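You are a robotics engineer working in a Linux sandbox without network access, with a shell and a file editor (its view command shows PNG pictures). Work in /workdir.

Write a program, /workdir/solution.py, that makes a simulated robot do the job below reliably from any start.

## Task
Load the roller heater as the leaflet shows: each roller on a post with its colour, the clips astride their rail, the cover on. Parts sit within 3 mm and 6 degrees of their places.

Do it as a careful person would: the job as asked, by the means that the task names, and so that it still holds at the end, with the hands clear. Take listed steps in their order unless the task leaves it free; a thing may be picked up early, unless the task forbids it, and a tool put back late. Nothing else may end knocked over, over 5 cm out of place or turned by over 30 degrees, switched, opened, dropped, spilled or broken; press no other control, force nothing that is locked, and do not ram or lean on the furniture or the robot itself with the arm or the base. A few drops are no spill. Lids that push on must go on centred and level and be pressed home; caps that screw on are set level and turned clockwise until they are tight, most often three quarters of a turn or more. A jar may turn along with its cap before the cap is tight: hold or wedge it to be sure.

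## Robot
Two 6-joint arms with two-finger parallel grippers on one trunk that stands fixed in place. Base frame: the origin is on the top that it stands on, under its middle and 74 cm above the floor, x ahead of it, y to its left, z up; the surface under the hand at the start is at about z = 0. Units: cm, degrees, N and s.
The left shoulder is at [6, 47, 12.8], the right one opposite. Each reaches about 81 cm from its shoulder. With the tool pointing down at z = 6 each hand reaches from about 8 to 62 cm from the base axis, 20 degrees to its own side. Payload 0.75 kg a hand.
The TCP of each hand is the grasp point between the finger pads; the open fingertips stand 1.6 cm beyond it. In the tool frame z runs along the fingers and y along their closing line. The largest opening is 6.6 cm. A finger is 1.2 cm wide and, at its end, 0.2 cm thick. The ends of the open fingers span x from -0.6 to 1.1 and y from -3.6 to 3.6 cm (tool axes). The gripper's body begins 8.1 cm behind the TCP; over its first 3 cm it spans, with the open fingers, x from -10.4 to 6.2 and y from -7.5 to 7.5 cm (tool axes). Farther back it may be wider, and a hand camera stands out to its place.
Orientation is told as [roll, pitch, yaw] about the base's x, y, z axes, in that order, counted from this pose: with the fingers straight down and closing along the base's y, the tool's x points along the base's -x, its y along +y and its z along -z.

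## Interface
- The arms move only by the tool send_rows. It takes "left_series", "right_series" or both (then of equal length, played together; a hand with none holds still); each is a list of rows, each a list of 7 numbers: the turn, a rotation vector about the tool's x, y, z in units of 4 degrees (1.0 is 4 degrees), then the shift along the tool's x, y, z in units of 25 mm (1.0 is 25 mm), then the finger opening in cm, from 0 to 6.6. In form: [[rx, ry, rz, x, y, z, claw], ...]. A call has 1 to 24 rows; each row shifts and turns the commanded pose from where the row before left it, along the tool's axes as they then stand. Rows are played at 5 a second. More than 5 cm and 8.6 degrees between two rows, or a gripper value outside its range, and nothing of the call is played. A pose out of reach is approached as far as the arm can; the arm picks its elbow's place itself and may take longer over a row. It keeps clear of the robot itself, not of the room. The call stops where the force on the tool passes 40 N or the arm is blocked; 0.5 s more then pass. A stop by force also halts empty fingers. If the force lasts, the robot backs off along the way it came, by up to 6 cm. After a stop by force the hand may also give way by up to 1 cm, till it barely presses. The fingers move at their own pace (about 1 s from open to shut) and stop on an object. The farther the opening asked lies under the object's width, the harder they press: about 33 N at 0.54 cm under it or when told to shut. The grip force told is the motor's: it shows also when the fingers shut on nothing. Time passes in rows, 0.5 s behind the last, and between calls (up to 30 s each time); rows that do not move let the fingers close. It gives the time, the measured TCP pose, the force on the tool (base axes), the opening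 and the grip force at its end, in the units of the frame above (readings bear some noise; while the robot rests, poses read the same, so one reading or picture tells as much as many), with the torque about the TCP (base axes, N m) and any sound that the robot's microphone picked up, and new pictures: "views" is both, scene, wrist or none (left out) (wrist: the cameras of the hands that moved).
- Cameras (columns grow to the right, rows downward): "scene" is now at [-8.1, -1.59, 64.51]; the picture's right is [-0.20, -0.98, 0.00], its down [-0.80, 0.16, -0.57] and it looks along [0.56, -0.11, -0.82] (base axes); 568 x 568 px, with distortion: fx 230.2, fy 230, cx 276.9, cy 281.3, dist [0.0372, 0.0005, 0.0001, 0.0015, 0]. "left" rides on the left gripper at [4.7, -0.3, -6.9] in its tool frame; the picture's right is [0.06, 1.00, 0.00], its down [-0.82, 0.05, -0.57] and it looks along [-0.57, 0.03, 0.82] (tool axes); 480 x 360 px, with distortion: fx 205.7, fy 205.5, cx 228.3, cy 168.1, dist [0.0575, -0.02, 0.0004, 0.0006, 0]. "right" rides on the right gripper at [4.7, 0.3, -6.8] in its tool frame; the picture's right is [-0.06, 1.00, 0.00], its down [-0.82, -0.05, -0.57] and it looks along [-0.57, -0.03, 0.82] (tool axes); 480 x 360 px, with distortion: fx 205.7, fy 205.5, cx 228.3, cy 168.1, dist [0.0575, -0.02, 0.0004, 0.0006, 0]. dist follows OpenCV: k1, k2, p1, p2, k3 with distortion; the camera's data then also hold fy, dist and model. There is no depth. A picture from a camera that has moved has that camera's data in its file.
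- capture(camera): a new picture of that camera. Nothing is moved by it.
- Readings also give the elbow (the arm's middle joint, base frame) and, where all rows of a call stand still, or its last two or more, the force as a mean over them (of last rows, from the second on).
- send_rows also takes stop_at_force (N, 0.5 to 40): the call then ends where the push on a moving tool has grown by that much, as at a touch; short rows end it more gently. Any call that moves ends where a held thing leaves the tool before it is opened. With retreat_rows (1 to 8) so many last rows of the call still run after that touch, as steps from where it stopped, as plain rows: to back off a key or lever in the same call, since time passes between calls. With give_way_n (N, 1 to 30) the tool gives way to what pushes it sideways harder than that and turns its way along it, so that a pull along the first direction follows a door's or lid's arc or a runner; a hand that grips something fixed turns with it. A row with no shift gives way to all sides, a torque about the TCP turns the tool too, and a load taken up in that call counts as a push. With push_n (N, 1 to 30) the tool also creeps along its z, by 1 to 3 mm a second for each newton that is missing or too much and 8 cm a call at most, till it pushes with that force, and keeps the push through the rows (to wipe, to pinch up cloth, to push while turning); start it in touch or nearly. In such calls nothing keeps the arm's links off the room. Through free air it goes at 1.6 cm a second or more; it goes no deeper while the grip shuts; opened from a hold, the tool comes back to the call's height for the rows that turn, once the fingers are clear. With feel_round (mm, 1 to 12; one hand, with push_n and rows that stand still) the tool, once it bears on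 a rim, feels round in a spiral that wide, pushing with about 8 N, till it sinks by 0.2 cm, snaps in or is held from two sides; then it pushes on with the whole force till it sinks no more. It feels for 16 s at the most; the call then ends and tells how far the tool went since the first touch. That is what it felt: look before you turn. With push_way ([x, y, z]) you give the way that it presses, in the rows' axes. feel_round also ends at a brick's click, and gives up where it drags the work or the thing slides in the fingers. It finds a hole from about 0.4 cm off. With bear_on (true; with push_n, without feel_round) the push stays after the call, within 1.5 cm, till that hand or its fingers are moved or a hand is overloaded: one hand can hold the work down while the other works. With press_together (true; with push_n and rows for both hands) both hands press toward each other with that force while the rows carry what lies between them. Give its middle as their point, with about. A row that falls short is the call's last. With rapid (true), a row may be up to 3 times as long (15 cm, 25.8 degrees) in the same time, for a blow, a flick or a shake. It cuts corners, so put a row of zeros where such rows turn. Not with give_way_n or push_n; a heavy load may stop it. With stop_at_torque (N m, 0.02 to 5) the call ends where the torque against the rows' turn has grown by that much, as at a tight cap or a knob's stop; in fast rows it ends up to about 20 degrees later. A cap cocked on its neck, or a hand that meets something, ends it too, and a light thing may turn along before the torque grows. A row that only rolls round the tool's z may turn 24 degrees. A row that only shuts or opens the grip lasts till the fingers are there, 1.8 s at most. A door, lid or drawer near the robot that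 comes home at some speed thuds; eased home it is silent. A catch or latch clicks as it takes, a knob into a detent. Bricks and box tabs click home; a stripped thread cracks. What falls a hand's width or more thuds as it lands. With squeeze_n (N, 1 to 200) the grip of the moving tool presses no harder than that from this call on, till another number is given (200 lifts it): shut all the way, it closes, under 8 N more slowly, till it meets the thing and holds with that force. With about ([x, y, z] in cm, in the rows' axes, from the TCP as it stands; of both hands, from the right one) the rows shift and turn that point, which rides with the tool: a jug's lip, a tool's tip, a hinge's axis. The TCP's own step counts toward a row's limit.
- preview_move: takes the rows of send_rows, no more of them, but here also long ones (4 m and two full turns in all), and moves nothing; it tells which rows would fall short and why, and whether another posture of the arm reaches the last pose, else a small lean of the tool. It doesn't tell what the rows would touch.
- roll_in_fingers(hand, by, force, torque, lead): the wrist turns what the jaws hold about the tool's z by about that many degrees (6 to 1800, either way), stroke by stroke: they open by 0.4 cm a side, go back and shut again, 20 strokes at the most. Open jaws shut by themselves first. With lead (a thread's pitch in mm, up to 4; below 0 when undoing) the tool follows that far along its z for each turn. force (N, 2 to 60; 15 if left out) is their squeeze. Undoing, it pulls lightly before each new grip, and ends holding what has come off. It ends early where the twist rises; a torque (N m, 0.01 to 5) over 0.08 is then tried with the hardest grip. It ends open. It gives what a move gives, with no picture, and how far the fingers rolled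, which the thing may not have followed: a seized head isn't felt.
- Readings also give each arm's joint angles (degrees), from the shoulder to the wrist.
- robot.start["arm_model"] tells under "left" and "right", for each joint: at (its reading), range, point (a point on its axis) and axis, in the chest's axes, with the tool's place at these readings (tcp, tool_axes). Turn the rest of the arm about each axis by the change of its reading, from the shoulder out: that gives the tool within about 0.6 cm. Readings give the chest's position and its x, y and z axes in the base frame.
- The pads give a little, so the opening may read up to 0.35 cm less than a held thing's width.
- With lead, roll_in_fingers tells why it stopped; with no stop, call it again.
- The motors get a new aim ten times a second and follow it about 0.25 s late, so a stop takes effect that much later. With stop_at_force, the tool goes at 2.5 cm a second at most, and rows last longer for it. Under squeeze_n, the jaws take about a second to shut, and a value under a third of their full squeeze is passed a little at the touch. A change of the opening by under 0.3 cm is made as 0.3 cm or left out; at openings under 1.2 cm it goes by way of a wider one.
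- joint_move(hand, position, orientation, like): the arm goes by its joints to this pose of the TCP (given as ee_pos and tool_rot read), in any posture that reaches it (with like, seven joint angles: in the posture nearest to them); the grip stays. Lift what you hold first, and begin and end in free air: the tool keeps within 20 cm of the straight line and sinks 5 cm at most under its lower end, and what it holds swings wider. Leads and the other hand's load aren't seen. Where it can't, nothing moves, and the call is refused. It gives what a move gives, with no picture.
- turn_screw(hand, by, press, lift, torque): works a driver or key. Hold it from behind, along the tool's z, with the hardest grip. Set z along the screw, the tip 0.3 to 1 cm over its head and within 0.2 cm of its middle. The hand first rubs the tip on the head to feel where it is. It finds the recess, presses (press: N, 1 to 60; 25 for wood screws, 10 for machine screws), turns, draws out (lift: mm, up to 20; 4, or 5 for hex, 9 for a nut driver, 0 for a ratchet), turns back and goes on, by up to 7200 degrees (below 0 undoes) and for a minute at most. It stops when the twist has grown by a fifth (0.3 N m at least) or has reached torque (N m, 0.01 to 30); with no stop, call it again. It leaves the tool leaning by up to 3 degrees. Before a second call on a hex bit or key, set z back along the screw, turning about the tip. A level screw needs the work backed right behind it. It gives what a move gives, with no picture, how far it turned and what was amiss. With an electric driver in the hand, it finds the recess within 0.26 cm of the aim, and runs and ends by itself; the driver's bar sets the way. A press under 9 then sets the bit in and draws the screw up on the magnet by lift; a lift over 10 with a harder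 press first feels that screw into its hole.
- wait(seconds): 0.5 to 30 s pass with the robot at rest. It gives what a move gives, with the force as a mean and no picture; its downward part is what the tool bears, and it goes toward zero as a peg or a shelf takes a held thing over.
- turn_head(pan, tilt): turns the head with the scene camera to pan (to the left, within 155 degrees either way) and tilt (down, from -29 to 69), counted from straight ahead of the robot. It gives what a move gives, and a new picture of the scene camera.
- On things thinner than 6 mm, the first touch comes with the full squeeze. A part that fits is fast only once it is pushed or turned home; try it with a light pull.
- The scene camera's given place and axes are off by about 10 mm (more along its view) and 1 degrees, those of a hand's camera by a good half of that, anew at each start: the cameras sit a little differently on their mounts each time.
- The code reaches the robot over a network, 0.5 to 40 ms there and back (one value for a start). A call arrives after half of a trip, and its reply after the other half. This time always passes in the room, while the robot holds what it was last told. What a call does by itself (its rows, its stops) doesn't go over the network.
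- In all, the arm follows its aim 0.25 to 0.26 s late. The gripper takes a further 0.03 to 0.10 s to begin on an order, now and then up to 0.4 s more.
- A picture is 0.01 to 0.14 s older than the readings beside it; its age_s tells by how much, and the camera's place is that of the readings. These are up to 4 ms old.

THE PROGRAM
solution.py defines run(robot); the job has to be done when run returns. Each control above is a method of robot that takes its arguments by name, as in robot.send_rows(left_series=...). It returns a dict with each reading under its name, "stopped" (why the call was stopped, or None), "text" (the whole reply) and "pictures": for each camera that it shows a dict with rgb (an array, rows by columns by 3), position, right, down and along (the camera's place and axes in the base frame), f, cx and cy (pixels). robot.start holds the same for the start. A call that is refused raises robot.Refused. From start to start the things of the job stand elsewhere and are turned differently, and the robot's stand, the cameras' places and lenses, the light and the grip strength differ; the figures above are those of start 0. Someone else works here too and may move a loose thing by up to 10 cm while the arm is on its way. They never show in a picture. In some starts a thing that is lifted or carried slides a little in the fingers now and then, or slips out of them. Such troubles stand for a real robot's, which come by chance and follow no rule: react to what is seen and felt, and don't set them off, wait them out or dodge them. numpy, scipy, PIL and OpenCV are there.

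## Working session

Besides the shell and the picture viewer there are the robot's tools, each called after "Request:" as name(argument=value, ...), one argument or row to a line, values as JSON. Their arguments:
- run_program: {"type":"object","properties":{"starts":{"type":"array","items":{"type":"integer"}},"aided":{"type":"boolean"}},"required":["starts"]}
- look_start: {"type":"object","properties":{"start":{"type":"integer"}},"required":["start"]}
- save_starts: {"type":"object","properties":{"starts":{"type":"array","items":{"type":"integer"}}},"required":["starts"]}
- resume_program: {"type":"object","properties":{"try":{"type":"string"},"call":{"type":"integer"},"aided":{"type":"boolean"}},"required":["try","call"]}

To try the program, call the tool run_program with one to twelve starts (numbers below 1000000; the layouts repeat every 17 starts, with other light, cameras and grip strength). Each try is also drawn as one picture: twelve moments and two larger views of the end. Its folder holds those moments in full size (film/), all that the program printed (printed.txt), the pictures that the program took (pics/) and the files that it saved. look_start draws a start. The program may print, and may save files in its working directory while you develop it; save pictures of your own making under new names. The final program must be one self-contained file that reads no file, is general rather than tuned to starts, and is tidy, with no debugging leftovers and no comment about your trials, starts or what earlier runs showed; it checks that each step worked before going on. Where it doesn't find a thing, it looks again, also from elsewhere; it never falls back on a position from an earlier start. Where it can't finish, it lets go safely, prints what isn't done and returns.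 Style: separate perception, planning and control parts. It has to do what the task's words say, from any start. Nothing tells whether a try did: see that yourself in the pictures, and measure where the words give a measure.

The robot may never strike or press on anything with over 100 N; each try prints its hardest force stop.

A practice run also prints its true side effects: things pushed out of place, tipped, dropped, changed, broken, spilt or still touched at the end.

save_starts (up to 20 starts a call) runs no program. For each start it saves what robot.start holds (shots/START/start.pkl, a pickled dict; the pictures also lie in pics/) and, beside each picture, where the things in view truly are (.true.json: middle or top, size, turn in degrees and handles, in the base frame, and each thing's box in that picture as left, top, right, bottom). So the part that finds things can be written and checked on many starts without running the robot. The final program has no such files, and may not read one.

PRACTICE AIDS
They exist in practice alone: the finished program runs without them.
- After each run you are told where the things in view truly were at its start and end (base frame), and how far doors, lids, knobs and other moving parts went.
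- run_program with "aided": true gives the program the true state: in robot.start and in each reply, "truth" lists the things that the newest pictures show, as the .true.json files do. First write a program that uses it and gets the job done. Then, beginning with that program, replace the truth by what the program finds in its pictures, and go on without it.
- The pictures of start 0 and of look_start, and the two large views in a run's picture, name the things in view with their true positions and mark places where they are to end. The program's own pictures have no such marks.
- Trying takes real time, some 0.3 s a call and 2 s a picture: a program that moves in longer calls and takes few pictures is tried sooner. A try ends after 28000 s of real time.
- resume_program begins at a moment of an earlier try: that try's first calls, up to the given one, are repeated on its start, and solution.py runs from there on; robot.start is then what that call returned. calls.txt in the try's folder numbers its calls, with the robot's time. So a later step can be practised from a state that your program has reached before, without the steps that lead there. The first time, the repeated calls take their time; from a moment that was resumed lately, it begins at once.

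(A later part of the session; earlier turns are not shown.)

```bash
cd /workdir && cat src/30_things.py src/50_find.py
```

```text
# ---- The things of the job --------------------------------------------------
# Each has its origin in the middle of its foot. The heater's x points to the clip rail,
# a clip's x runs across its rail, and the cover's x runs along its handle.

RIM_TOP, DECK_TOP, RAIL_TOP, POST_TOP = 4.3, 5.0, 7.2, 9.6
RAIL_X, ROLLER_HEIGHT, CLIP_SHOULDER, COVER_TOP = 10.4, 6.2, 2.24, 8.2
POST_RADIUS = {PURPLE: 1.0, PINK: 0.72, GREEN: 0.47}


def roller_shape(colour, radius):
    shape, low, high, top = Shape(), 0.53, ROLLER_HEIGHT - 0.55, ROLLER_HEIGHT
    shape.cylinder(0, 0, 0, low, 0.97 * radius, WHITE)
    shape.cylinder(0, 0, low, high, 0.98 * radius, colour)
    shape.cylinder(0, 0, high, top, radius, WHITE)
    shape.cylinder(0, 0, top, top + 0.01, 0.484 * radius, colour)
    shape.circle(top * Z, 0.484 * radius, 32, 0 * Z, colour)
    shape.circle(top * Z, radius, 28, Z, WHITE, beyond=[NOTHING])
    shape.circle(high * Z, radius, 40, 0 * Z, WHITE, beyond=[colour])
    shape.circle(low * Z, 0.98 * radius, 40, 0 * Z, colour)
    shape.flanks(0, 0, low + 0.2, high - 0.3, 0.98 * radius, 16, colour)
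    return shape.finish()


def clip_shape():
    shape = Shape()

    def slab(a, b, half_thick, half_long, y=0.0):
        a, b = np.array([a[0], y, a[1]]), np.array([b[0], y, b[1]])
        along = unit(b - a)
        shape.box((a + b) / 2, (np.linalg.norm(b - a) / 2 + 0.12, half_long, half_thick), YELLOW, spacing=0.24,
                  R=np.c_[along, Y, np.cross(along, Y)])

    slab((-0.49, 2.53), (0.49, 2.53), 0.16, 1.2)
    for s in (-1, 1):
        slab((s * 0.49, 2.53), (s * 1.06, 1.71), 0.16, 1.2)
        slab((s * 1.06, 1.71), (s * 1.06, 0.89), 0.16, 1.2)
        slab((s * 0.45, 2.63), (s * 0.8, 3.72), 0.125, 0.79)
        for y in np.linspace(-0.99, 0.99, 4):
            slab((s * 1.06, 0.89), (s * 0.57, 0.19), 0.16, 0.21, y)
    return shape.finish()


def cover_shape():
    shape = Shape()
    shape.box((0, 0, COVER_TOP + 1.0), (3.52, 0.78, 1.0), MAROON, spacing=0.21, rounding=0.21)
    half, wall, top = np.array([13.22, 7.2, 0]), 0.14, 8.07 * Z
    for out in (X, Y, -X, -Y):
        along = np.cross(Z, out)
        middle, reach = out * half, along * (half - 0.5)
        shape.box(middle + (top - wall * out) / 2, np.abs(along * half + (top + wall * out) / 2), CLEAR)
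        for offset, faces in ((top, (out, Z)), (0, (out, -Z)), (-wall * out, (-out, -Z))):
            shape.line(middle + offset - reach, middle + offset + reach, int(np.abs(reach).sum() / 0.25), *faces, CLEAR)
    return shape.finish()


Grasp = namedtuple("Grasp", "tool pinch width makeshift")
ALL_ROUND = range(-175, 180, 10)


def grasps(width, depth, height, yaw=0, pitches=(0, 8, 16, 24)):
    """Tool poses in a part's frame that pinch it at that height, that far from the TCP along the fingers.

    Grasps from all round are makeshift: they serve only to put the part down somewhere else.
    """
    pinch, tools = np.array([0.28, 0, depth]), [tool_pose((0, 0, 0), yaw, pitch) for pitch in pitches]
    return [Grasp(shifted(tool, height * Z - apply(tool, pinch)), pinch, width, pitches is ALL_ROUND) for tool in tools]


class Kind:
    """A sort of part.

    blocks      its bulk, as (half x, half y, radius, top) of rounded prisms
    entry       the height over its seat at which it meets its post, rail or deck
    rests       the ways that it can lie on the table, other than upright
    resistance  the force that it may take to get past the entry
    lean        the tilt on its seat beyond which it is set right
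    easy        the hand's tilt at its seat that costs 1 in a plan
    shows_at    about the height of its coloured middle, however it has fallen
    turns       the turns about its axis that leave it as it is
    """

    def __init__(self, name, stuff, shape, blocks, grasps, entry, rests=(), resistance=7, lean=3.5, easy=35):
        self.name, self.stuff, self.shape, self.blocks = name, stuff, shape, np.array(blocks, float)
        self.grasps, self.entry, self.resistance, self.lean, self.easy = grasps, entry, resistance, lean, easy
        self.round, self.shows_at = not self.blocks[:, :2].any(), 1.3 if rests else shape.middle[2]
        self.turns = np.array([upright(0, 0, 0, angle) for angle in range(0, 360, 10 if self.round else 180)])
        lying = [pose(R, -R @ shape.middle) for R in rests]
        self.rests = [shifted(T, -self.span(T)[0] * Z) for T in lying]

    def corners(self, place):
        """Points that mark out the part's bulk."""
        ring = np.array([turn(2, angle)[:, 0] for angle in range(0, 360, 30)])
        bulk = [np.sign(ring.round(3)) * [half_x, half_y, 0] + radius * ring + z * Z
                for (half_x, half_y, radius, top), low in zip(self.blocks, (0, self.blocks[0, 3])) for z in (low, top)]
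        return apply(place, np.concatenate(bulk))

    def span(self, place):
        """The heights of the part's lowest and highest points."""
        heights = self.corners(place)[:, 2]
        return heights.min(), heights.max()


def roller_kind(name, colour, radius):
    width, height = 2 * radius - 0.17, ROLLER_HEIGHT - 2.1
    return Kind(name, colour, roller_shape(colour, radius), [(0, 0, radius, ROLLER_HEIGHT)],
                grasps(width, 1.7, height) + grasps(width, 1.15, height, 0, ALL_ROUND), POST_TOP - DECK_TOP,
                rests=[turn(1, 90)])


ROLLERS = LARGE, MEDIUM, SMALL = (roller_kind("large purple roller", PURPLE, 1.85),
                                  roller_kind("medium pink roller", PINK, 1.415),
                                  roller_kind("small green roller", GREEN, 1.125))
CLIP = Kind("clip", YELLOW, clip_shape(), [(1.22, 1.2, 0, 2.4), (0.95, 0.8, 0, 3.85)],
            grasps(1.65, 0.42, 3.8, 90) + grasps(2.3, 1.2, 2.25, 0, ALL_ROUND) + grasps(2.3, 1.4, 1.45, 90, ALL_ROUND),
            RAIL_TOP - DECK_TOP, rests=[turn(0, 90), turn(1, 98)], resistance=26, lean=4.5, easy=18)
COVER = Kind("cover", MAROON, cover_shape(), [(13.3, 7.3, 0, COVER_TOP), (3.5, 0.8, 0, COVER_TOP + 2)],
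             grasps(1.45, 1.1, COVER_TOP + 1.1), DECK_TOP - RIM_TOP, lean=1.2)
KINDS = (*ROLLERS, CLIP, COVER)  # in the leaflet's order

# What goes where, in the heater's frame.
SLOTS = ([(LARGE, upright(-10.2 + 5.0 * k, 3.5, DECK_TOP)) for k in range(4)]
         + [(MEDIUM, upright(-10.6 + 3.8 * k, -3.8, DECK_TOP)) for k in range(3)]
         + [(SMALL, upright(0.5 + 3.1 * k, -3.8, DECK_TOP)) for k in range(3)]
         + [(CLIP, upright(RAIL_X, -4.5 + 3.0 * k, DECK_TOP)) for k in range(4)]
         + [(COVER, upright(0, 0, RIM_TOP))])


@functools.lru_cache(maxsize=4)
def heater_shape(loaded=frozenset()):
    shape = Shape()
    shape.box((0, 0, RIM_TOP / 2), (13.5, 7.5, RIM_TOP / 2), WHITE)
    shape.box((0, 0, (RIM_TOP + DECK_TOP) / 2), (12.9, 6.9, (DECK_TOP - RIM_TOP) / 2), DARK, spacing=0.45,
              rounding=0.26, beyond=[NOTHING, WHITE])
    shape.box((RAIL_X, 0, (DECK_TOP + RAIL_TOP) / 2), (0.26, 6.1, (RAIL_TOP - DECK_TOP) / 2 - 0.02), WHITE,
              spacing=0.45, rounding=0.05, beyond=[DARK])
    for k in range(-2, 3):
        shape.box((RAIL_X, 3.02 * k, DECK_TOP + 0.4), (0.79, 0.145, 0.4), WHITE, spacing=0.2, rounding=0.05,
                  beyond=[DARK])
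    for slot, (kind, seat) in enumerate(SLOTS):
        x, y, z = seat[:3, 3]
        if kind.round and slot in loaded:
            for _, _, low, high, radius, stuff in kind.shape.cylinders.T:
                shape.cylinder(x, y, z + low, z + high, radius + 0.1 * (low < ROLLER_HEIGHT), stuff)
            shape.circle((x, y, z + ROLLER_HEIGHT), -radius, 12, 0 * Z, WHITE, slack=0.2)  # the rim's inner edge
        elif kind.round:
            ring, post = kind.blocks[0, 2] + 0.16, POST_RADIUS[kind.stuff]
            shape.cylinder(x, y, z, z + 0.02, ring, kind.stuff)
            shape.cylinder(x, y, z, POST_TOP, post + 0.03, METAL)
            shape.circle(seat[:3, 3] + 0.02 * Z, ring, 28, 0 * Z, kind.stuff, beyond=[DARK])
            shape.flanks(x, y, z + 2.5, POST_TOP - 0.7, post, 4, METAL, beyond=[DARK])
        elif kind is CLIP and slot in loaded:
            for half_x, half_y, _, top in kind.blocks:
                shape.box((x, y, z + top / 2), (half_x + 0.1, half_y + 0.1, top / 2), YELLOW)
    return shape.finish()


# ---- The hand ---------------------------------------------------------------

TIP_NEAR, TIP_FAR = np.array([0.81, 0.03, 1.78]), np.array([-0.18, 0.0, 1.69])
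OUTER_EDGE, INNER_EDGE = np.array([0.188, 0.483, -1.0]), np.array([-0.369, 0.103, -1.0])


def on_finger(points, side, opening):
    return (np.asarray(points) + opening / 2 * Y) * [1, side, 1]


def finger_shape(opening):
    """The edges of both fingers that the hand's camera sees."""
    shape = Shape()
    for side in (-1, 1):
        near, far, outer, inner = on_finger([TIP_NEAR, TIP_FAR, TIP_NEAR + 3 * OUTER_EDGE,
                                             TIP_FAR + 3.7 * INNER_EDGE], side, opening)
        shape.line(near, outer, 20, X + Z, X + Z, DARK)
        shape.line(near, far, 7, -side * Y, -side * Y, DARK)
        shape.line(far, inner, 24, -side * Y - X, -side * Y - X, DARK)
    return shape.finish()


def finger_outline(side, opening):
    """A polygon round all that one finger may hide from the hand's camera."""
    knee, root = TIP_NEAR + 3.9 * OUTER_EDGE, TIP_FAR + 10.5 * INNER_EDGE
    return on_finger([root, TIP_FAR, TIP_NEAR, knee, knee + [0.3, 14, 0], root + 14 * Y], side, opening)


# Points a little outside the hand's body, for clearance checks: the fingers' rail, the camera, a bracket, the wrist.
HAND_BODY = np.array([*itertools.product((-2.6, 2.6), np.linspace(-7.8, 7.8, 7), [-6.7]),
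                      *((x, y, z) for x, z in ((4.0, -7.0), (5.6, -6.3), (6.8, -7.6)) for y in (-1.2, 1.2)),
                      *((x, y, z) for x, z in ((-6, -10), (-10.9, -8.7), (-12.5, -11.2)) for y in (-2.6, 0, 2.6)),
                      *itertools.product((-4, 4), (-3.5, 3.5), (-12, -17, -22))])


@functools.lru_cache(maxsize=None)
def hand_points(opening):
    """Points on the fingers and round the hand's body."""
    points = list(HAND_BODY)
    for back, side in itertools.product((0, 0.6, 1.2, 1.8, 2.4, 3, 3.6, 4.4, 5.2, 6, 7.5), (-1, 1)):
        xs = np.linspace(max(TIP_FAR[0] - 0.4 * back, -2.6), min(TIP_NEAR[0] + 0.05 * back * (back + 1), 2.7), 3)
        ys = (back * INNER_EDGE[1], min(0.12 + 0.44 * back, 2.7))
        points += [on_finger((x, y, 1.75 - back), side, opening) for x in xs for y in ys]
    return np.array(points)


FOOT = 0.5  # about the height at which a loose part stands, on a tray or on the table


def spots(view, stuff, height, radius, ring=None, length=0.0, least=0.3, count=12):
    """Where at that height a disc or a bar of the stuff shows, with none of it in a ring round it."""
    step = 0.2
    x, y = np.meshgrid(np.arange(0, 66, step), np.arange(-70, 70, step))
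    pixels = view.project(np.stack([x, y, np.full_like(x, height)], -1))
    value = view.sample(view.map_of(stuff), pixels) * ~view.hidden(pixels)
    offsets = np.stack(np.meshgrid(*2 * [np.arange(-30, 31) * step]), -1)
    yaws, scores = np.arange(0, 180, 15 if length else 180), []
    for yaw in yaws:
        along, across = np.moveaxis(np.abs(offsets @ turn(2, yaw)[:2, :2]), -1, 0)
        distance = np.hypot(np.maximum(along - length / 2, 0), across)
        kernel = (distance <= radius) / (distance <= radius).sum()
        if ring:
            band = (distance >= ring[0]) & (distance <= ring[1])
            kernel = kernel - 1.3 * band / band.sum()
        scores.append(cv2.filter2D(value, -1, kernel))
    score, found = np.max(scores, 0), []
    while len(found) < count and score.max() > least:
        cell = np.unravel_index(score.argmax(), score.shape)
        found.append((x[cell], y[cell], yaws[np.argmax([each[cell] for each in scores])]))
        score[np.hypot(x - x[cell], y - y[cell]) < 1.8 + length] = 0
    return found


def fit_heater(view, loaded, guess, doubt=spread((0.05, 0.05, 0.3), (0.1, 0.1, 0.03)), reaches=(8, 5, 4, 3)):
    fit = Fit(view, heater_shape(loaded), guess, doubt, reaches)
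    return fit if fit.good(10, 0.6) else None


def find_heater(view, loaded, near=None, radius=32.0, swing=180):
    """Search for the heater round a pose, or on the whole table."""
    shape, stuffs = heater_shape(loaded), (DARK, PURPLE, PINK, GREEN)
    starts = turned(upright(30, 0) if near is None else near, np.arange(-swing, swing, 10) + 5)
    rough = search(view, shape, starts, radius, min(2.0, radius / 5), stuffs, count=4)
    fine = [search(view, shape, turned(T, (-6, -3, 0, 3, 6)), 2.0, 0.4, stuffs)[0] for _, T in rough]
    for score, T in sorted(fine, key=lambda entry: -entry[0])[:2]:
        fit = fit_heater(view, loaded, T, spread((0.05, 0.05, 3), (1, 1, 0.03)), (12, 9, 6, 4, 3, 2.5))
        if score > 0.2 and fit and fit.support >= 70:
            return fit
    return None


def find_heater_askew(view, loaded, near):
    """Search for the heater in a view whose camera may point some degrees away from where it is read to."""
    for axis, angle in ((0, 0), *itertools.product((0, 1), (-7, 7))):
        tipped = copy.copy(view)
        tipped.camera = turned_about(view.camera, turn(axis, angle), view.eye)
        fit = find_heater(tipped, loaded, near, 7, 15)
        if fit:
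            return fit
    return None


def part_doubt(kind, shift, tilt, swing):
    return spread((tilt, tilt, 0.001 if kind.round else swing), shift)


def scored_fit(view, kind, guess, doubt, reaches, others):
    fit = Fit(view, kind.shape, guess, doubt, reaches, others)
    fit.score = match(view, kind.shape, fit.pose, np.zeros((1, 3)), [kind.stuff], others)[0]
    return fit


def fit_part(view, kind, guess, shift=0.3, tilt=0.3, swing=3.0, reaches=(6, 4, 3, 2.5), others=()):
    """Fit a part that should be within about that shift, tilt and turn of the guess."""
    fit = scored_fit(view, kind, guess, part_doubt(kind, shift, tilt, swing), reaches, others)
    return fit if fit.good(25, 0.4) and fit.score > 0.4 else None


def merit(fit):
    return fit.score + fit.share if fit else 0.0


def best_of(fits):
    return max(filter(None, fits), key=merit, default=None)


def find_near(view, kind, guess, radius, swing, others):
    step = 4 if kind is COVER else 12
    starts = [guess] if kind.round else turned(guess, np.arange(-(swing // step), swing // step + 1) * step)
    apart_from_others = view.without(kind.stuff, others)
    rough = search(apart_from_others, kind.shape, starts, radius, max(0.15, radius / 12), [kind.stuff], 3)
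    tilt = 0.3 if tilt_of(guess) < 1 else 3
    return best_of(fit_part(view, kind, T, tilt=tilt, swing=6, others=others) for score, T in rough if score > 0.35)


def find_part(view, kind, guess, radius, swing=0, others=()):
    """Search for a part within a radius and a turn of the guess. A clip is tried crosswise too: it looks much alike."""
    fit = find_near(view, kind, guess, radius, swing, others)
    crosswise = kind is CLIP and find_near(view, kind, guess @ upright(0, 0, 0, 90), radius, max(swing, 24), others)
    return crosswise if merit(crosswise) > merit(fit) + 0.1 else fit


def find_seated(view, kind, seat, others):
    """A part on its seat, or some way up its post or rail."""
    play = 0.25 if kind is COVER else 0.1
    return best_of(fit_part(view, kind, shifted(seat, rise * Z), (play, play, 0.3), 0.6 * kind.lean, 2, others=others)
                   for rise in np.arange(0, kind.entry + 0.3, 0.5))


def merged(kind, sightings, felt):
    """How a part sits on its seat, from sightings (pose, eye) and from the height at which it was felt to stop.

    A sighting tells little of how far off the part is, since blur changes its size.
    """
    middles = np.array([apply(T, kind.shape.middle) for T, _ in sightings])
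    rays = unit(middles - [eye for _, eye in sightings])
    along = rays[:, :, None] * rays[:, None]
    across, about = np.eye(3) - 0.99 * along, along + 0.15 * np.eye(3)
    if felt is not None:
        across, middles = np.r_[across, [np.diag(0.02 * Z)]], np.r_[middles, [kind.shape.middle + felt * Z]]
    middle, spin = (np.linalg.solve(weights.sum(0), np.einsum("kij,kj->i", weights, values))
                    for weights, values in ((across, middles), (about, [to_twist(T)[:3] for T, _ in sightings])))
    R = Rotation.from_rotvec(spin).as_matrix()
    return pose(R, middle - R @ kind.shape.middle)


def find_held(view, kind, tool, grasp, others):
    """A part between the fingers, which may have slid or swivelled there."""
    def fit_at(T):
        return fit_part(view, kind, T, 0.25, 2.5, 2.5, (8, 6, 4, 3, 2.5), others)

    fit = fit_at(tool @ inverse(grasp.tool))
    if fit and fit.score > 0.55 and fit.share > 0.6 and not (kind.round and grasp.makeshift):
        return fit
    slides = grid(1.5, 0.25)[:, :2] @ tool[:3, [0, 2]].T
    swivelled = [tool @ turned_about(inverse(grasp.tool), turn(1, angle), grasp.pinch) for angle in range(-48, 49, 6)]
    return best_of([fit, *(fit_at(T) for _, T in best_shifts(view, kind.shape, swivelled, slides, [kind.stuff], 6))])


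def handle_spots(view, foot):
    return spots(view, MAROON, foot + COVER_TOP + 1.3, 0.7, (2.2, 3.0), 5.6, 0.5, 3)


def find_standing(view, kind):
    """The poses of all parts of a kind that stand on the table or on a tray, and how doubtful each is."""
    if kind.round:
        size, radius, swing = kind.blocks[0, 2], 0.4, 0
        places = spots(view, kind.stuff, FOOT + ROLLER_HEIGHT, 0.42 * size, (0.62 * size, 0.92 * size), least=0.2)
    elif kind is CLIP:
        places, radius, swing = spots(view, YELLOW, FOOT + 2.2, 1.1, least=0.5), 1.0, 48
    else:
        places, radius, swing = handle_spots(view, FOOT), 1.5, 12
    found = []
    for x, y, yaw in places:
        fit = find_part(view, kind, upright(x, y, FOOT, yaw), radius, swing)
        if fit and fit.score > 0.55 and fit.share > 0.5 and -1.6 < fit.pose[2, 3] - FOOT < 1.0:
            middle = apply(fit.pose, kind.shape.middle)
            x, y, _ = view.unproject(view.project(middle), FOOT + kind.shape.middle[2])
            found.append((upright(x, y, FOOT, yaw_of(fit.pose)), np.trace(fit.covariance[3:, 3:])))
    return found


def find_stains(view, kind, floor):
    """Points at which a part may lie, any way up, on a floor of that height."""
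    height = floor + kind.shows_at
    places = handle_spots(view, floor) if kind is COVER else spots(view, kind.stuff, height, 0.7, least=0.55)
    return [np.array([x, y, height]) for x, y, _ in places]


def top_evidence(view, kind, place):
    """How plainly a roller shows a tinted disc, not a dark bore, within the white rim where this pose has its top."""
    evidence, ring = 0.0, kind.blocks[0, 2] * np.array([turn(2, angle)[:, 0] for angle in range(0, 360, 20)])
    for height, out in ((0, -1), (ROLLER_HEIGHT, 1)):
        pixels = view.project(apply(place, np.array([0.2 * ring, 0.75 * ring]) + height * Z))
        middle, rim = np.log(np.median(view.sample(view.rgb, pixels), 1) + 5)
        tinted = ramp((middle - rim) @ TINTS[kind.stuff], 0.08, 0.15)
        hollow = (1 - tinted) * ramp((rim - middle).mean(), 0.5, 0.9)
        facing = out * place[:3, 2] @ unit(view.eye - apply(place, height * Z))
        evidence += out * (tinted - hollow) * ramp(facing, 0.12, 0.4) * (1 - view.hidden(pixels).mean())
    return evidence


def right_way_up(views, kind, place, needed):
    """The pose, turned end over end if it is a roller's and the views give that much evidence for it."""
    if kind.round and sum(top_evidence(view, kind, place) for view in views) < -needed:
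        return place @ pose(turn(0, 180), ROLLER_HEIGHT * Z)
    return place


def triangulate(views, stuff, near):
    """The middle of the patch of that stuff that the views share round a point."""
    points = near + grid(4.0, 0.25) + np.arange(max(0.8 - near[2], -6), 8, 0.25)[:, None, None] * Z
    votes = np.zeros(points.shape[:2])
    for view in views:
        patches = np.where(view.blind > 0, 0.3, view.map_of(stuff)).astype(np.float32)
        votes = votes + view.sample(cv2.GaussianBlur(patches, (0, 0), 4), view.project(points))
    return points[votes >= 0.9 * votes.max()].mean(0) if votes.max() > 0.45 * len(views) else None


def attitudes(kind):
    """Rotations that cover all ways that a part may lie."""
    count = np.arange(160 if kind.round else 110)
    tilts = np.degrees(np.arccos(1 - 2 * count / count[-1]))
    return [turn(2, 137.5 * k) @ turn(1, tilt) @ turn(2, spin) for k, tilt in zip(count, tilts)
            for spin in range(0, 180, 180 if kind.round else 20) if kind.rests or tilt < 50]


def fit_jointly(views, kind, guess, others):
    """Fit a part to several views at once. Returns how well it agrees with them, and its pose."""
    carry = adjoint(pose(p=kind.shape.middle))
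    loose = carry @ part_doubt(kind, 0.4, 6, 6) @ carry.T
    for reach in (8, 8, 6, 5, 4, 3):
        fits = [Fit(view, kind.shape, guess, loose, [reach], others) for view in views]
        weights = [np.linalg.inv(fit.covariance + spread(0.3, 0.08)) for fit in fits]
        pull = sum(weight @ to_twist(inverse(guess) @ fit.pose) for weight, fit in zip(weights, fits))
        guess = guess @ from_twist(np.linalg.solve(sum(weights), pull))
    fits = [scored_fit(view, kind, guess, spread(0.3, 0.05), [3], others) for view in views]
    return np.average([merit(fit) for fit in fits], weights=[fit.expected + 1 for fit in fits]) / 2, guess


def find_fallen(views, kind, near, others):
    """The pose of a part that lies any way round a point, from several views, or None."""
    middle = triangulate(views, kind.stuff, near)
    if middle is None:
        return None
    guesses, shifts = [pose(R, middle - R @ kind.shape.middle) for R in attitudes(kind)], grid(0.6, 0.3)
    guesses.sort(key=lambda T: -sum(match(view, kind.shape, T, shifts, [kind.stuff]).max() for view in views))
    for _ in range(2):
        agreement, place = max((fit_jointly(views, kind, T, others) for T in guesses[:16]), key=lambda entry: entry[0])
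        guesses = [turned_about(place, place[:3, :3] @ R @ place[:3, :3].T, apply(place, kind.shape.middle))
                   for R in (turn(0, 0), turn(0, 180), turn(2, 90))]
    sunk = max(-kind.span(place)[0], 0)
    return shifted(right_way_up(views, kind, place, 0), sunk * Z) if agreement > 0.6 and sunk < 1.5 else None


def looks_like_wood(view, points):
    pixels = view.project(points)
    hue, saturation, value = np.moveaxis(cv2.cvtColor(view.sample(view.rgb, pixels), cv2.COLOR_RGB2HSV), -1, 0)
    return (hue > 15) & (hue < 50) & (saturation > 0.27) & (value > 60) & ~view.hidden(pixels)
```

```bash
cd /workdir && cat src/60_table.py src/70_plan.py
```

```text
# ---- What is known of the table ---------------------------------------------

CELLS = np.stack(np.meshgrid(np.arange(0, 60, 0.5), np.arange(-60, 60, 0.5), [0.0]), -1)[:, :, 0]
AMONG_POSTS = 7.0  # about the height at which a part lies that has fallen on the heater

# Obstacles are rounded upright prisms: x, y, yaw, half x, half y, radius, top.
ROBOT = [(0, 0, 0, 0, 0, 6.0, 5.0), (-2, 0, 0, 0, 0, 3.5, 70.0),
         *((*shoulder(hand)[:2], 0, 0, 0, radius, top)
           for hand in HANDS for radius, top in ((10.5, 1.5), (7.0, 7.5), (4.0, 18.0)))]


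def prisms_of(blocks, place):
    return [(*place[:2, 3], yaw_of(place), half_x, half_y, radius, place[2, 3] + top)
            for half_x, half_y, radius, top in blocks]


def bulk_of(kind, place):
    if tilt_of(place) < 1:
        return prisms_of(kind.blocks, place)
    corners = kind.corners(place)
    middle, size, yaw = cv2.minAreaRect(corners[:, :2].astype(np.float32))
    return [(*middle, yaw, size[0] / 2, size[1] / 2, 0, corners[:, 2].max())]


def clearance(points, prisms):
    """How far each point lies outside the nearest prism."""
    gap = np.full(points.shape[:-1], 20.0)
    for x, y, yaw, half_x, half_y, radius, top in prisms:
        out = np.abs((points[..., :2] - (x, y)) @ turn(2, yaw)[:2, :2]) - (half_x, half_y)
        aside = np.hypot(*np.moveaxis(np.maximum(out, 0), -1, 0)) + np.minimum(out.max(-1), 0) - radius
        gap = np.minimum(gap, np.maximum(aside, points[..., 2] - top))
    return gap


class Part:
    """A loose part. One that is seen nearly upright is taken to stand."""

    def __init__(self, kind, place, doubt=0.0):
        self.kind, self.grasps = kind, kind.grasps
        self.seen_at(place, doubt)

    def seen_at(self, place, doubt=0.0):
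        self.middle, self.doubt = apply(place, self.kind.shape.middle), doubt
        if tilt_of(place) < self.kind.lean + 2:
            place = upright(*(self.middle - self.kind.shape.middle[2] * Z), yaw_of(place))
        self.place = place


class Hold:
    """A part in a hand, and the pose that it came from. Its place and foot are in the tool's frame."""

    def __init__(self, kind, hand, grasp, origin):
        self.kind, self.hand, self.origin = kind, hand, origin
        self.held_by(grasp)

    def held_by(self, grasp):
        self.grasp, self.grasps, self.place = grasp, [grasp], inverse(grasp.tool)
        self.foot = self.place[:3, 3]


class Table:
    """The heater, its loaded slots, the parts that are loose or in a hand, and where the table is bare.

    lost      the kind of the part that went missing last, and the point at which to look for it
    mishaps   the tool poses at which picking or placing has gone wrong
    """

    def __init__(self):
        self.heater, self.loaded, self.loose, self.hold = None, frozenset(), [], None
        self.lost, self.mishaps, self.bare = None, [], np.zeros(CELLS.shape[:2], bool)

    def seat(self, slot):
        return self.heater @ SLOTS[slot][1]

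    def open_slots(self):
        """The empty slots of the leaflet's first unfinished step."""
        empty = [slot for slot in range(len(SLOTS)) if slot not in self.loaded]
        return [slot for slot in empty if SLOTS[slot][0] is SLOTS[empty[0]][0]]

    def needed(self):
        return Counter(kind for slot, (kind, _) in enumerate(SLOTS) if slot not in self.loaded)

    def missing(self):
        """The kinds of which fewer parts are known than are still needed."""
        return list(self.needed() - Counter(part.kind for part in self.loose))

    def on_heater(self, point):
        return (np.abs(apply(inverse(self.heater), point)[:2]) < (13.5, 7.5)).all()

    def strays(self):
        return [part for part in self.loose if self.on_heater(part.middle)]

    def candidates(self):
        """The parts that may go next: the one in the hand, any that lie on the heater, else all of the step."""
        parts = [part for part in self.loose if part.kind is SLOTS[self.open_slots()[0]][0]]
        return [self.hold] if self.hold else [part for part in parts if part in self.strays()] or parts

    def note(self, part):
        """Enter a part, unless a better sighting has one there. A doubtful sighting may be farther off its part."""
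        same = [other for other in self.loose if np.linalg.norm(other.middle - part.middle)
                < 2.0 + (other.kind is part.kind) * min(14 * max(other.doubt, part.doubt), 1.6)]
        if all(other.doubt >= part.doubt for other in same):
            self.loose = [other for other in self.loose if other not in same] + [part]

    def lose(self, kind, place, radius=0.0):
        """A part is gone from that place, and others within the radius may have been knocked."""
        point = apply(place, kind.shape.middle)
        point[2] = (AMONG_POSTS if self.on_heater(point) else FOOT) + kind.shows_at
        self.loose, self.lost = [part for part in self.loose if apart(part.place, place) > radius], (kind, point)

    def things(self, parts=()):
        """The heater and these parts, each as (shape, pose)."""
        return [(heater_shape(self.loaded), self.heater), *((part.kind.shape, part.place) for part in parts)]

    def prisms(self, without=(), also_loaded=()):
        prisms = [*ROBOT, *prisms_of([(13.5, 7.5, 0, DECK_TOP)], self.heater),
                  *prisms_of([(0.3, 6.1, 0, RAIL_TOP)], self.heater @ upright(RAIL_X, 0))]
        for slot, (kind, _) in enumerate(SLOTS):
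            if slot in self.loaded or slot in also_loaded:
                prisms += bulk_of(kind, self.seat(slot))
            elif kind.round:
                prisms += prisms_of([(0, 0, POST_RADIUS[kind.stuff], POST_TOP - DECK_TOP)], self.seat(slot))
        for part in self.loose:
            if part not in without:
                prisms += bulk_of(part.kind, part.place)
        return prisms

    def is_bare(self, points):
        cells = ((points[..., :2] - CELLS[0, 0, :2]) / 0.5).round().astype(int)
        column, line = np.moveaxis(np.clip(cells, 0, np.array(CELLS.shape[1::-1]) - 1), -1, 0)
        return self.bare[line, column]


# =============================================================================
# Planning
# =============================================================================

CARRY = 13.5  # the height of a carried part's lowest point
FULLY_OPEN, PICK_MARGIN, RELEASE_MARGIN = 6.6, 1.8, 0.7
RELAY_COST = 5.0
SIDE_ROOM = 59.5  # how far to either side the arms may go, since a wall may stand beside the table
GUARD = 16.5  # the robot lets the knuckles come no nearer than about this to the foot of their arm
KNUCKLES = np.array([(0, -3.5, -3.5), (0, 3.5, -3.5)])
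LOWEST_JOINTS, HIGHEST_JOINTS = np.array([-130, -90, 27, -95, 20, -160]), np.array([130, 62, 158, 95, 119, 160])
WIDE_AIMS = ((30, 20), (30, 42), (45, 26))
FURTHER_AIMS = ((16, 8), (44, 4), (46, 46), (18, 30), (30, 56), (54, 14))

# A part goes to a slot, with its place in the heater's frame, or to a place on the table, with no slot.
Move = namedtuple("Move", "cost hand part grasp pick_turn slot place")


def reaches(q):
    return ((q > LOWEST_JOINTS) & (q < HIGHEST_JOINTS)).all(-1)


def carried(tools, points):
    """Points of the tool's frame, for a stack of tool poses."""
    return points @ np.swapaxes(tools[..., :3, :3], -1, -2) + tools[..., None, :3, 3]


def outreach(points):
    """How far the hand reaches toward the leaflet, which leans at the back of the table."""
    return (points[..., 0] - 0.5 * points[..., 2]).max(-1) - 46


def trespass(hand, tools):
    """By how much the arm comes too near to a side wall or to the robot itself, for a stack of tool poses."""
    bearing, lean = np.radians(np.moveaxis(inverse_kinematics(hand, tools), -1, 0)[:2])
    elbow, body = shoulder(hand)[1] + UPPER_ARM[2] * np.sin(lean) * np.sin(bearing), carried(tools, HAND_BODY)
    aside = np.maximum(np.abs(elbow) + 3.5, np.abs(body[..., 1]).max(-1)) - SIDE_ROOM
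    guarded = GUARD - np.linalg.norm(carried(tools, KNUCKLES) - shoulder(hand) * [1, 1, 0.25], axis=-1).min(-1)
    inside = 1.5 - clearance(body, ROBOT).min(-1)
    return np.maximum(aside, 0) + 0.3 * np.maximum(guarded, 0) ** 2 + 3 * np.maximum(inside, 0)


def roomy(hand, tool):
    """The tool's pose, shifted on the level as little as will give the arm room."""
    shifts = grid(9, 1.5)
    costs = 10 * trespass(hand, np.array([shifted(tool, by) for by in shifts])) + np.linalg.norm(shifts, axis=1)
    return shifted(tool, shifts[costs.argmin()])


def within_reach(model, tool, pivot):
    """The tool's pose, leant toward the shoulder about the pivot as far as the arm needs it."""
    axis = unit(np.cross(Z, shoulder(model.hand) - pivot))
    for angle in np.arange(0, 20, 0.5):
        leant = turned_about(tool, Rotation.from_rotvec(np.radians(angle) * axis).as_matrix(), pivot)
        if model.joints(leant)[2] > LOWEST_JOINTS[2]:
            break
    return leant


def swing(model, start, end):
    """Poses on an arc round the shoulder, turning as the joints do on their straight way."""
    first, last, centre = model.joints(start), model.joints(end), shoulder(model.hand)
    a, b = (np.array([np.hypot(x, y), np.arctan2(y, x), z]) for x, y, z in (T[:3, 3] - centre for T in (start, end)))

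    def pose_at(t):
        radius, bearing, z = a + t * (b - a)
        return pose(model.tool(first + t * (last - first))[:3, :3],
                    centre + [radius * np.cos(bearing), radius * np.sin(bearing), z])

    step = 20 * max((to_twist(inverse(pose_at(t)) @ pose_at(t + 0.05)) for t in (0, 0.5, 0.95)), key=np.linalg.norm)
    count = int(max(np.linalg.norm(step[3:]) / 3.0, np.degrees(np.linalg.norm(step[:3])) / 7.0)) + 1
    return [roomy(model.hand, pose_at(k / count)) for k in range(1, count)] + [end]


def aloft(kind, place):
    """The pose at which a part is carried over a place."""
    return shifted(place, max(CARRY - kind.span(place)[0], 0) * Z)


def drawn_back(tool, rise):
    """The tool's pose, drawn back along its fingers until it has risen by that much."""
    return shifted(tool, tool[:3, 2] * rise / tool[2, 2])


def way_up(tool):
    """The way up between the fingers, scaled to rise by 1."""
    way = Z - tool[2, 1] * tool[:3, 1]
    return way / way[2]


def sidestep(errors):
    """How far along the rail to aim a clip, given how far from their aim the tries before have landed."""
    return np.clip(-np.sum(errors) / (len(errors) + 0.4), -0.3, 0.3)


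# ---- Where to look from -----------------------------------------------------

def vantages(model, aims, heights, pitches, ahead, asides=(0,)):
    """Tool poses that the arm reaches and from which its camera sees one of the aims, with their joint angles."""
    tools = []
    for aim, yaw, pitch, height, aside in itertools.product(aims, range(0, 360, 15), pitches, heights, asides):
        tool = tool_pose((0, 0, height), yaw, pitch)
        eye, ray = apply(tool, model.mount[:3, 3]), tool[:3, :3] @ [-ahead, aside, 1]
        tools.append(shifted(tool, aim - eye - ray * (aim[2] - eye[2]) / ray[2]))
    tools = np.array(tools)
    q, points = model.joints(tools), carried(tools, hand_points(FULLY_OPEN))
    clear = (clearance(points, ROBOT).min(-1) > 3) & (outreach(points) < 0) & (trespass(model.hand, tools) == 0)
    good = reaches(q) & (q[:, 2] > 36) & (np.abs(q[:, 5]) < 110) & clear
    return tools[good], q[good]


def varied_vantages(model, aims, heights, count):
    """Vantages in postures that differ as much as they can."""
    tools, q = vantages(model, aims, heights, (-8, 4, 16, 28), 0.4)
    if not len(tools):
        return []
    spaced = q * [1, 1, 1, 2, 1, 0.5]
    gaps, chosen = -np.linalg.norm(spaced - spaced.mean(0), axis=1), []
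    for _ in range(min(count, len(tools))):
        chosen.append(gaps.argmax())
        gaps = np.linalg.norm(spaced[:, None] - spaced[chosen], axis=2).min(1)
    return [tools[k] for k in chosen[:1] + sorted(chosen[1:], key=lambda k: q[k, 5])]


def heater_vantages(model, heater, count):
    return varied_vantages(model, apply(heater, [(x, 0, DECK_TOP) for x in (-5, 0, 5)]), (17, 23), count)


def side_stations(models, table, slot, busy):
    """For each hand a (hand, tool pose) from which a clip's seat is seen across the rail, the better first."""
    stations, corners = [], CLIP.corners(SLOTS[slot][1])
    for hand, model in models.items():
        tools, q = vantages(model, [apply(table.heater, corners.mean(0))], [CARRY + 2], (0, 12, 24), 0.2,
                            (-0.7, -0.35, 0, 0.35, 0.7))
        eyes = apply(inverse(table.heater), carried(tools, model.mount[None, :3, 3])[:, 0])
        free = [(heater_shape(table.loaded).cast(eye, corners)[0] > np.linalg.norm(corners - eye, axis=1) - 1).mean()
                for eye in eyes]
        across, along, _ = np.abs(unit(eyes - corners.mean(0))).T
        costs = 0.15 * along + np.abs(q[:, 5]) / 1500 + 0.15 * (hand != busy) - np.square(free) * across.clip(0, 0.65)
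        stations += [(costs[k], hand, tools[k]) for k in np.argsort(costs)[:1]]
    return [(hand, tool) for _, hand, tool in sorted(stations, key=lambda station: station[0])]


def stations_round(models, point):
    """A few (hand, tool pose) from which a point is seen from several sides."""
    hand = "left" if point[1] > 0 else "right"
    return [(hand, tool) for tool in varied_vantages(models[hand], [point], [max(17, point[2] + 9)], 4)]


def survey_rounds(models):
    """Lists of (hand, tool pose) that cover the table, first coarsely, then closely."""
    for height, aims in itertools.product((26, 19), (WIDE_AIMS, FURTHER_AIMS)):
        stations = []
        for hand, (x, y) in itertools.product(HANDS, aims):
            tools, q = vantages(models[hand], [np.array([x, y * SIDE[hand], 3.0])], [height], (0, 10, 20, 30), 0.33)
            strain = (q[:, 5] / 90) ** 2 + ramp(q[:, 2], 60, 30) + (1 + tools[:, 2, 2]) * 10
            stations += [(hand, tools[k]) for k in np.argsort(strain)[:1]]
        yield stations


# ---- What to move, and how --------------------------------------------------

def share_in_sight(model, tools, points):
    """The share of the points that the camera sees beside the fingers, for a stack of tool poses."""
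    seen = (points - carried(tools, model.mount[None, :3, 3])) @ tools[..., :3, :3]
    ahead, aside = -seen[..., 0] / seen[..., 2], np.abs(seen[..., 1]) / seen[..., 2]
    return ((ahead > -0.05) & (ahead < 0.4) & (aside < 0.9)).mean(-1)


def posture_costs(model, tools, rises, landmarks):
    """The cost to the arm of these tool poses, and of rising from them, first clear, then to carry."""
    low, clear, carrying = (model.joints(shifted(tools, rise * Z)) for rise in (0, *rises))
    cost = 2 * ramp(carrying[:, 2], 45, 11) ** 2 + 2 * ramp(clear[:, 2], 45, 22) ** 2
    cost += (low[:, 5] / 160) ** 2 + ramp(carrying[:, 4], 112, 120) + 50 * (carrying[:, 4] > 122)
    cost += 10 * np.max([trespass(model.hand, shifted(tools, rise * Z)) for rise in (0, rises[1])], 0)
    for rise in rises if landmarks is not None else ():
        cost += 1.5 * np.exp(-8 * share_in_sight(model, shifted(tools, rise * Z), landmarks))
    return np.where(reaches(low) & reaches(clear), cost, np.inf)


def best_move(part, picks, puts, slot, place):
    total = picks.min(2) + puts.min(2)
    best = hand, grasp = np.unravel_index(total.argmin(), total.shape)
    pick_turn, put_turn = (part.kind.turns[costs[best].argmin()] for costs in (picks, puts))
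    return Move(total[best], HANDS[hand], part, part.grasps[grasp], pick_turn, slot, place @ put_turn)


def cheapest(moves):
    return min((move for move in moves if move and np.isfinite(move.cost)), key=lambda move: move.cost, default=None)


class Planner:
    """Chooses the next move. Costs are arrays by hand, grasp and turn, infinite where a thing can't be done."""

    def __init__(self, models, table):
        self.models, self.table, self.slot = models, table, None

    def site_costs(self, kind, grasps, place, prisms, seated=False):
        """The costs of holding a part at a place."""
        tools = place @ kind.turns @ np.array([[grasp.tool] for grasp in grasps])
        tilt, cant = np.degrees(np.arccos(np.clip([-tools[..., 2, 2], np.abs(tools[..., 2, 1])], -1, 1)))
        makeshift = np.array([[grasp.makeshift] for grasp in grasps])
        usable = (tilt < 60) & (cant > 55) & ~(makeshift & seated)
        cost = (makeshift + (tilt / (kind.easy if seated else 35)) ** 2 + ((90 - cant) / 15) ** 2)[usable]
        tools, bottom = tools[usable], kind.span(place)[0]

        margin = RELEASE_MARGIN if seated else PICK_MARGIN
        points = carried(tools, np.array([hand_points(grasp.width + margin) for grasp in grasps])[usable.nonzero()[0]])
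        near = [p for p in prisms if np.hypot(*(p[:2] - place[:2, 3])) < 26 + np.hypot(*p[3:5]) + p[5]]
        gap = np.minimum(clearance(points, near), points[..., 2] + 0.3 - min(bottom, FOOT)).min(-1, initial=20)
        cost += np.where(gap > -0.3, 2 * np.exp(-gap / 0.5), np.inf) + 0.5 * np.maximum(outreach(points) - 1, 0)
        for failed in self.table.mishaps:
            alike = (tools[:, :3, :3] * failed[:3, :3]).sum((1, 2)) > 1 + 2 * np.cos(np.radians(25))
            cost += 2.5 * alike * (np.linalg.norm(tools[:, :3, 3] - failed[:3, 3], axis=1) < 2.5)

        rises = 1 + (kind.entry if seated else 1), max(CARRY - bottom, 2)
        landmarks = apply(self.table.heater, heater_shape(self.table.loaded).points[::3]) if seated else None
        costs = np.full((len(HANDS), *usable.shape), np.inf)
        costs[:, usable] = [cost + posture_costs(self.models[hand], tools, rises, landmarks) for hand in HANDS]
        return costs

    def pick_costs(self, part):
        if part is self.table.hold:
            return np.array([[[0 if hand == part.hand else np.inf]] for hand in HANDS])
        return self.site_costs(part.kind, part.grasps, part.place, self.table.prisms([part]))

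    def seat_costs(self, slot, grasps=None, also_loaded=()):
        kind, prisms = SLOTS[slot][0], self.table.prisms(self.table.strays(), also_loaded)
        grasps, seat = grasps or kind.grasps, self.table.seat(slot)
        costs = self.site_costs(kind, grasps, seat, prisms, seated=True)
        if kind is CLIP:  # a neighbour on the camera's side hides the divider that a clip is aimed by
            sides = -(seat @ kind.turns)[:, :3, 1]
            costs += 0.7 * (clearance(seat[:3, 3] + 3 * sides + 3 * Z, prisms) < 0)
        return costs

    def next_slot(self, picks):
        """The open slot that begins the cheapest order of filling them all, for parts that cost so much to pick."""
        handicap = np.minimum(picks.min(2), picks.min() + RELAY_COST).clip(0, 50)

        @functools.lru_cache(maxsize=None)
        def cost(slot, earlier):
            return min((self.seat_costs(slot, also_loaded=earlier).min(2) + handicap).min(), 100)

        return min(itertools.permutations(self.table.open_slots()),
                   key=lambda order: sum(cost(slot, frozenset(order[:k])) for k, slot in enumerate(order)))[0]

    def bare_places(self, part, attitude, hands, count):
        """Poses on the bare table, clear of everything else and handy for these hands."""
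        corners = part.kind.corners(attitude)
        ticks = np.array(list(itertools.product(np.linspace(0, 1, 7), repeat=2)))
        outline = np.c_[corners.min(0)[:2] - 0.7 + ticks * (np.ptp(corners, axis=0)[:2] + 1.4), 0 * ticks[:, 0]]
        shifts = CELLS[20:-16:4, 28:96:4].reshape(-1, 3)
        shifts = shifts[self.table.is_bare(outline + shifts[:, None]).mean(1) > 0.97]
        room = clearance(outline + shifts[:, None], self.table.prisms([part])).min(1)
        stretch = sum((np.linalg.norm((shifts - shoulder(hand))[:, :2], axis=1) - 42) ** 2 for hand in hands)
        order = np.argsort(stretch / 100 - np.minimum(room, 8) / 3 + ramp(np.linalg.norm(shifts, axis=1), 22, 12))
        return [shifted(attitude, shifts[k]) for k in order[room[order] > 1.0][:count]]

    def stopover(self, part, picks, onward, rests=(np.eye(4),)):
        """The best move to a place on the table from which a further move, with these costs, takes the part on."""
        kind, prisms, moves = part.kind, self.table.prisms([part]), []
        hands = [HANDS[costs.min((1, 2)).argmin()] for costs in (picks, onward)]
        for rest in rests:
            yaws = [0] if kind.round and tilt_of(rest) < 1 else range(0, 180 if tilt_of(rest) < 1 else 360, 45)
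            for attitude in turned(rest, yaws):
                for place in self.bare_places(part, attitude, hands, max(24 // len(yaws), 4)):
                    there = self.site_costs(kind, kind.grasps, place, prisms)
                    puts = self.site_costs(kind, part.grasps, place, prisms) if part is self.table.hold else there
                    move = best_move(part, picks, puts, None, place)
                    moves.append(move._replace(cost=move.cost + RELAY_COST + (there.min(2) + onward.min(2)).min()))
        return cheapest(moves)

    def turn_over(self, part, picks):
        """The best move that lays a part down so that a hand can stand it up from there."""
        tilts = np.array([[180 - tilt_of(grasp.tool)] for grasp in part.kind.grasps])
        onward = np.where(tilts < 56, (tilts / 35) ** 2, np.inf) * np.ones((len(HANDS), 1, 1))
        return self.stopover(part, picks, onward + 0.01 * picks.min((1, 2), keepdims=True).clip(0, 50), part.kind.rests)

    def next_move(self):
        """The next move, or None."""
        table = self.table
        options = sorted(((part, self.pick_costs(part)) for part in table.candidates()), key=lambda o: o[1].min())
        if not table.hold or self.slot not in table.open_slots():
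            self.slot = self.next_slot(options[0][1])
        seats = self.seat_costs(self.slot)
        move = cheapest(best_move(part, picks, self.seat_costs(self.slot, part.grasps) if table.hold else seats,
                                  self.slot, SLOTS[self.slot][1]) for part, picks in options)
        for part, picks in options:
            least = RELAY_COST + picks.min() + seats.min()
            if np.isfinite(least) and (not move or part is options[0][0] and move.cost > least):
                move = cheapest([move, self.stopover(part, picks, seats)]) or self.turn_over(part, picks)
        return move
```

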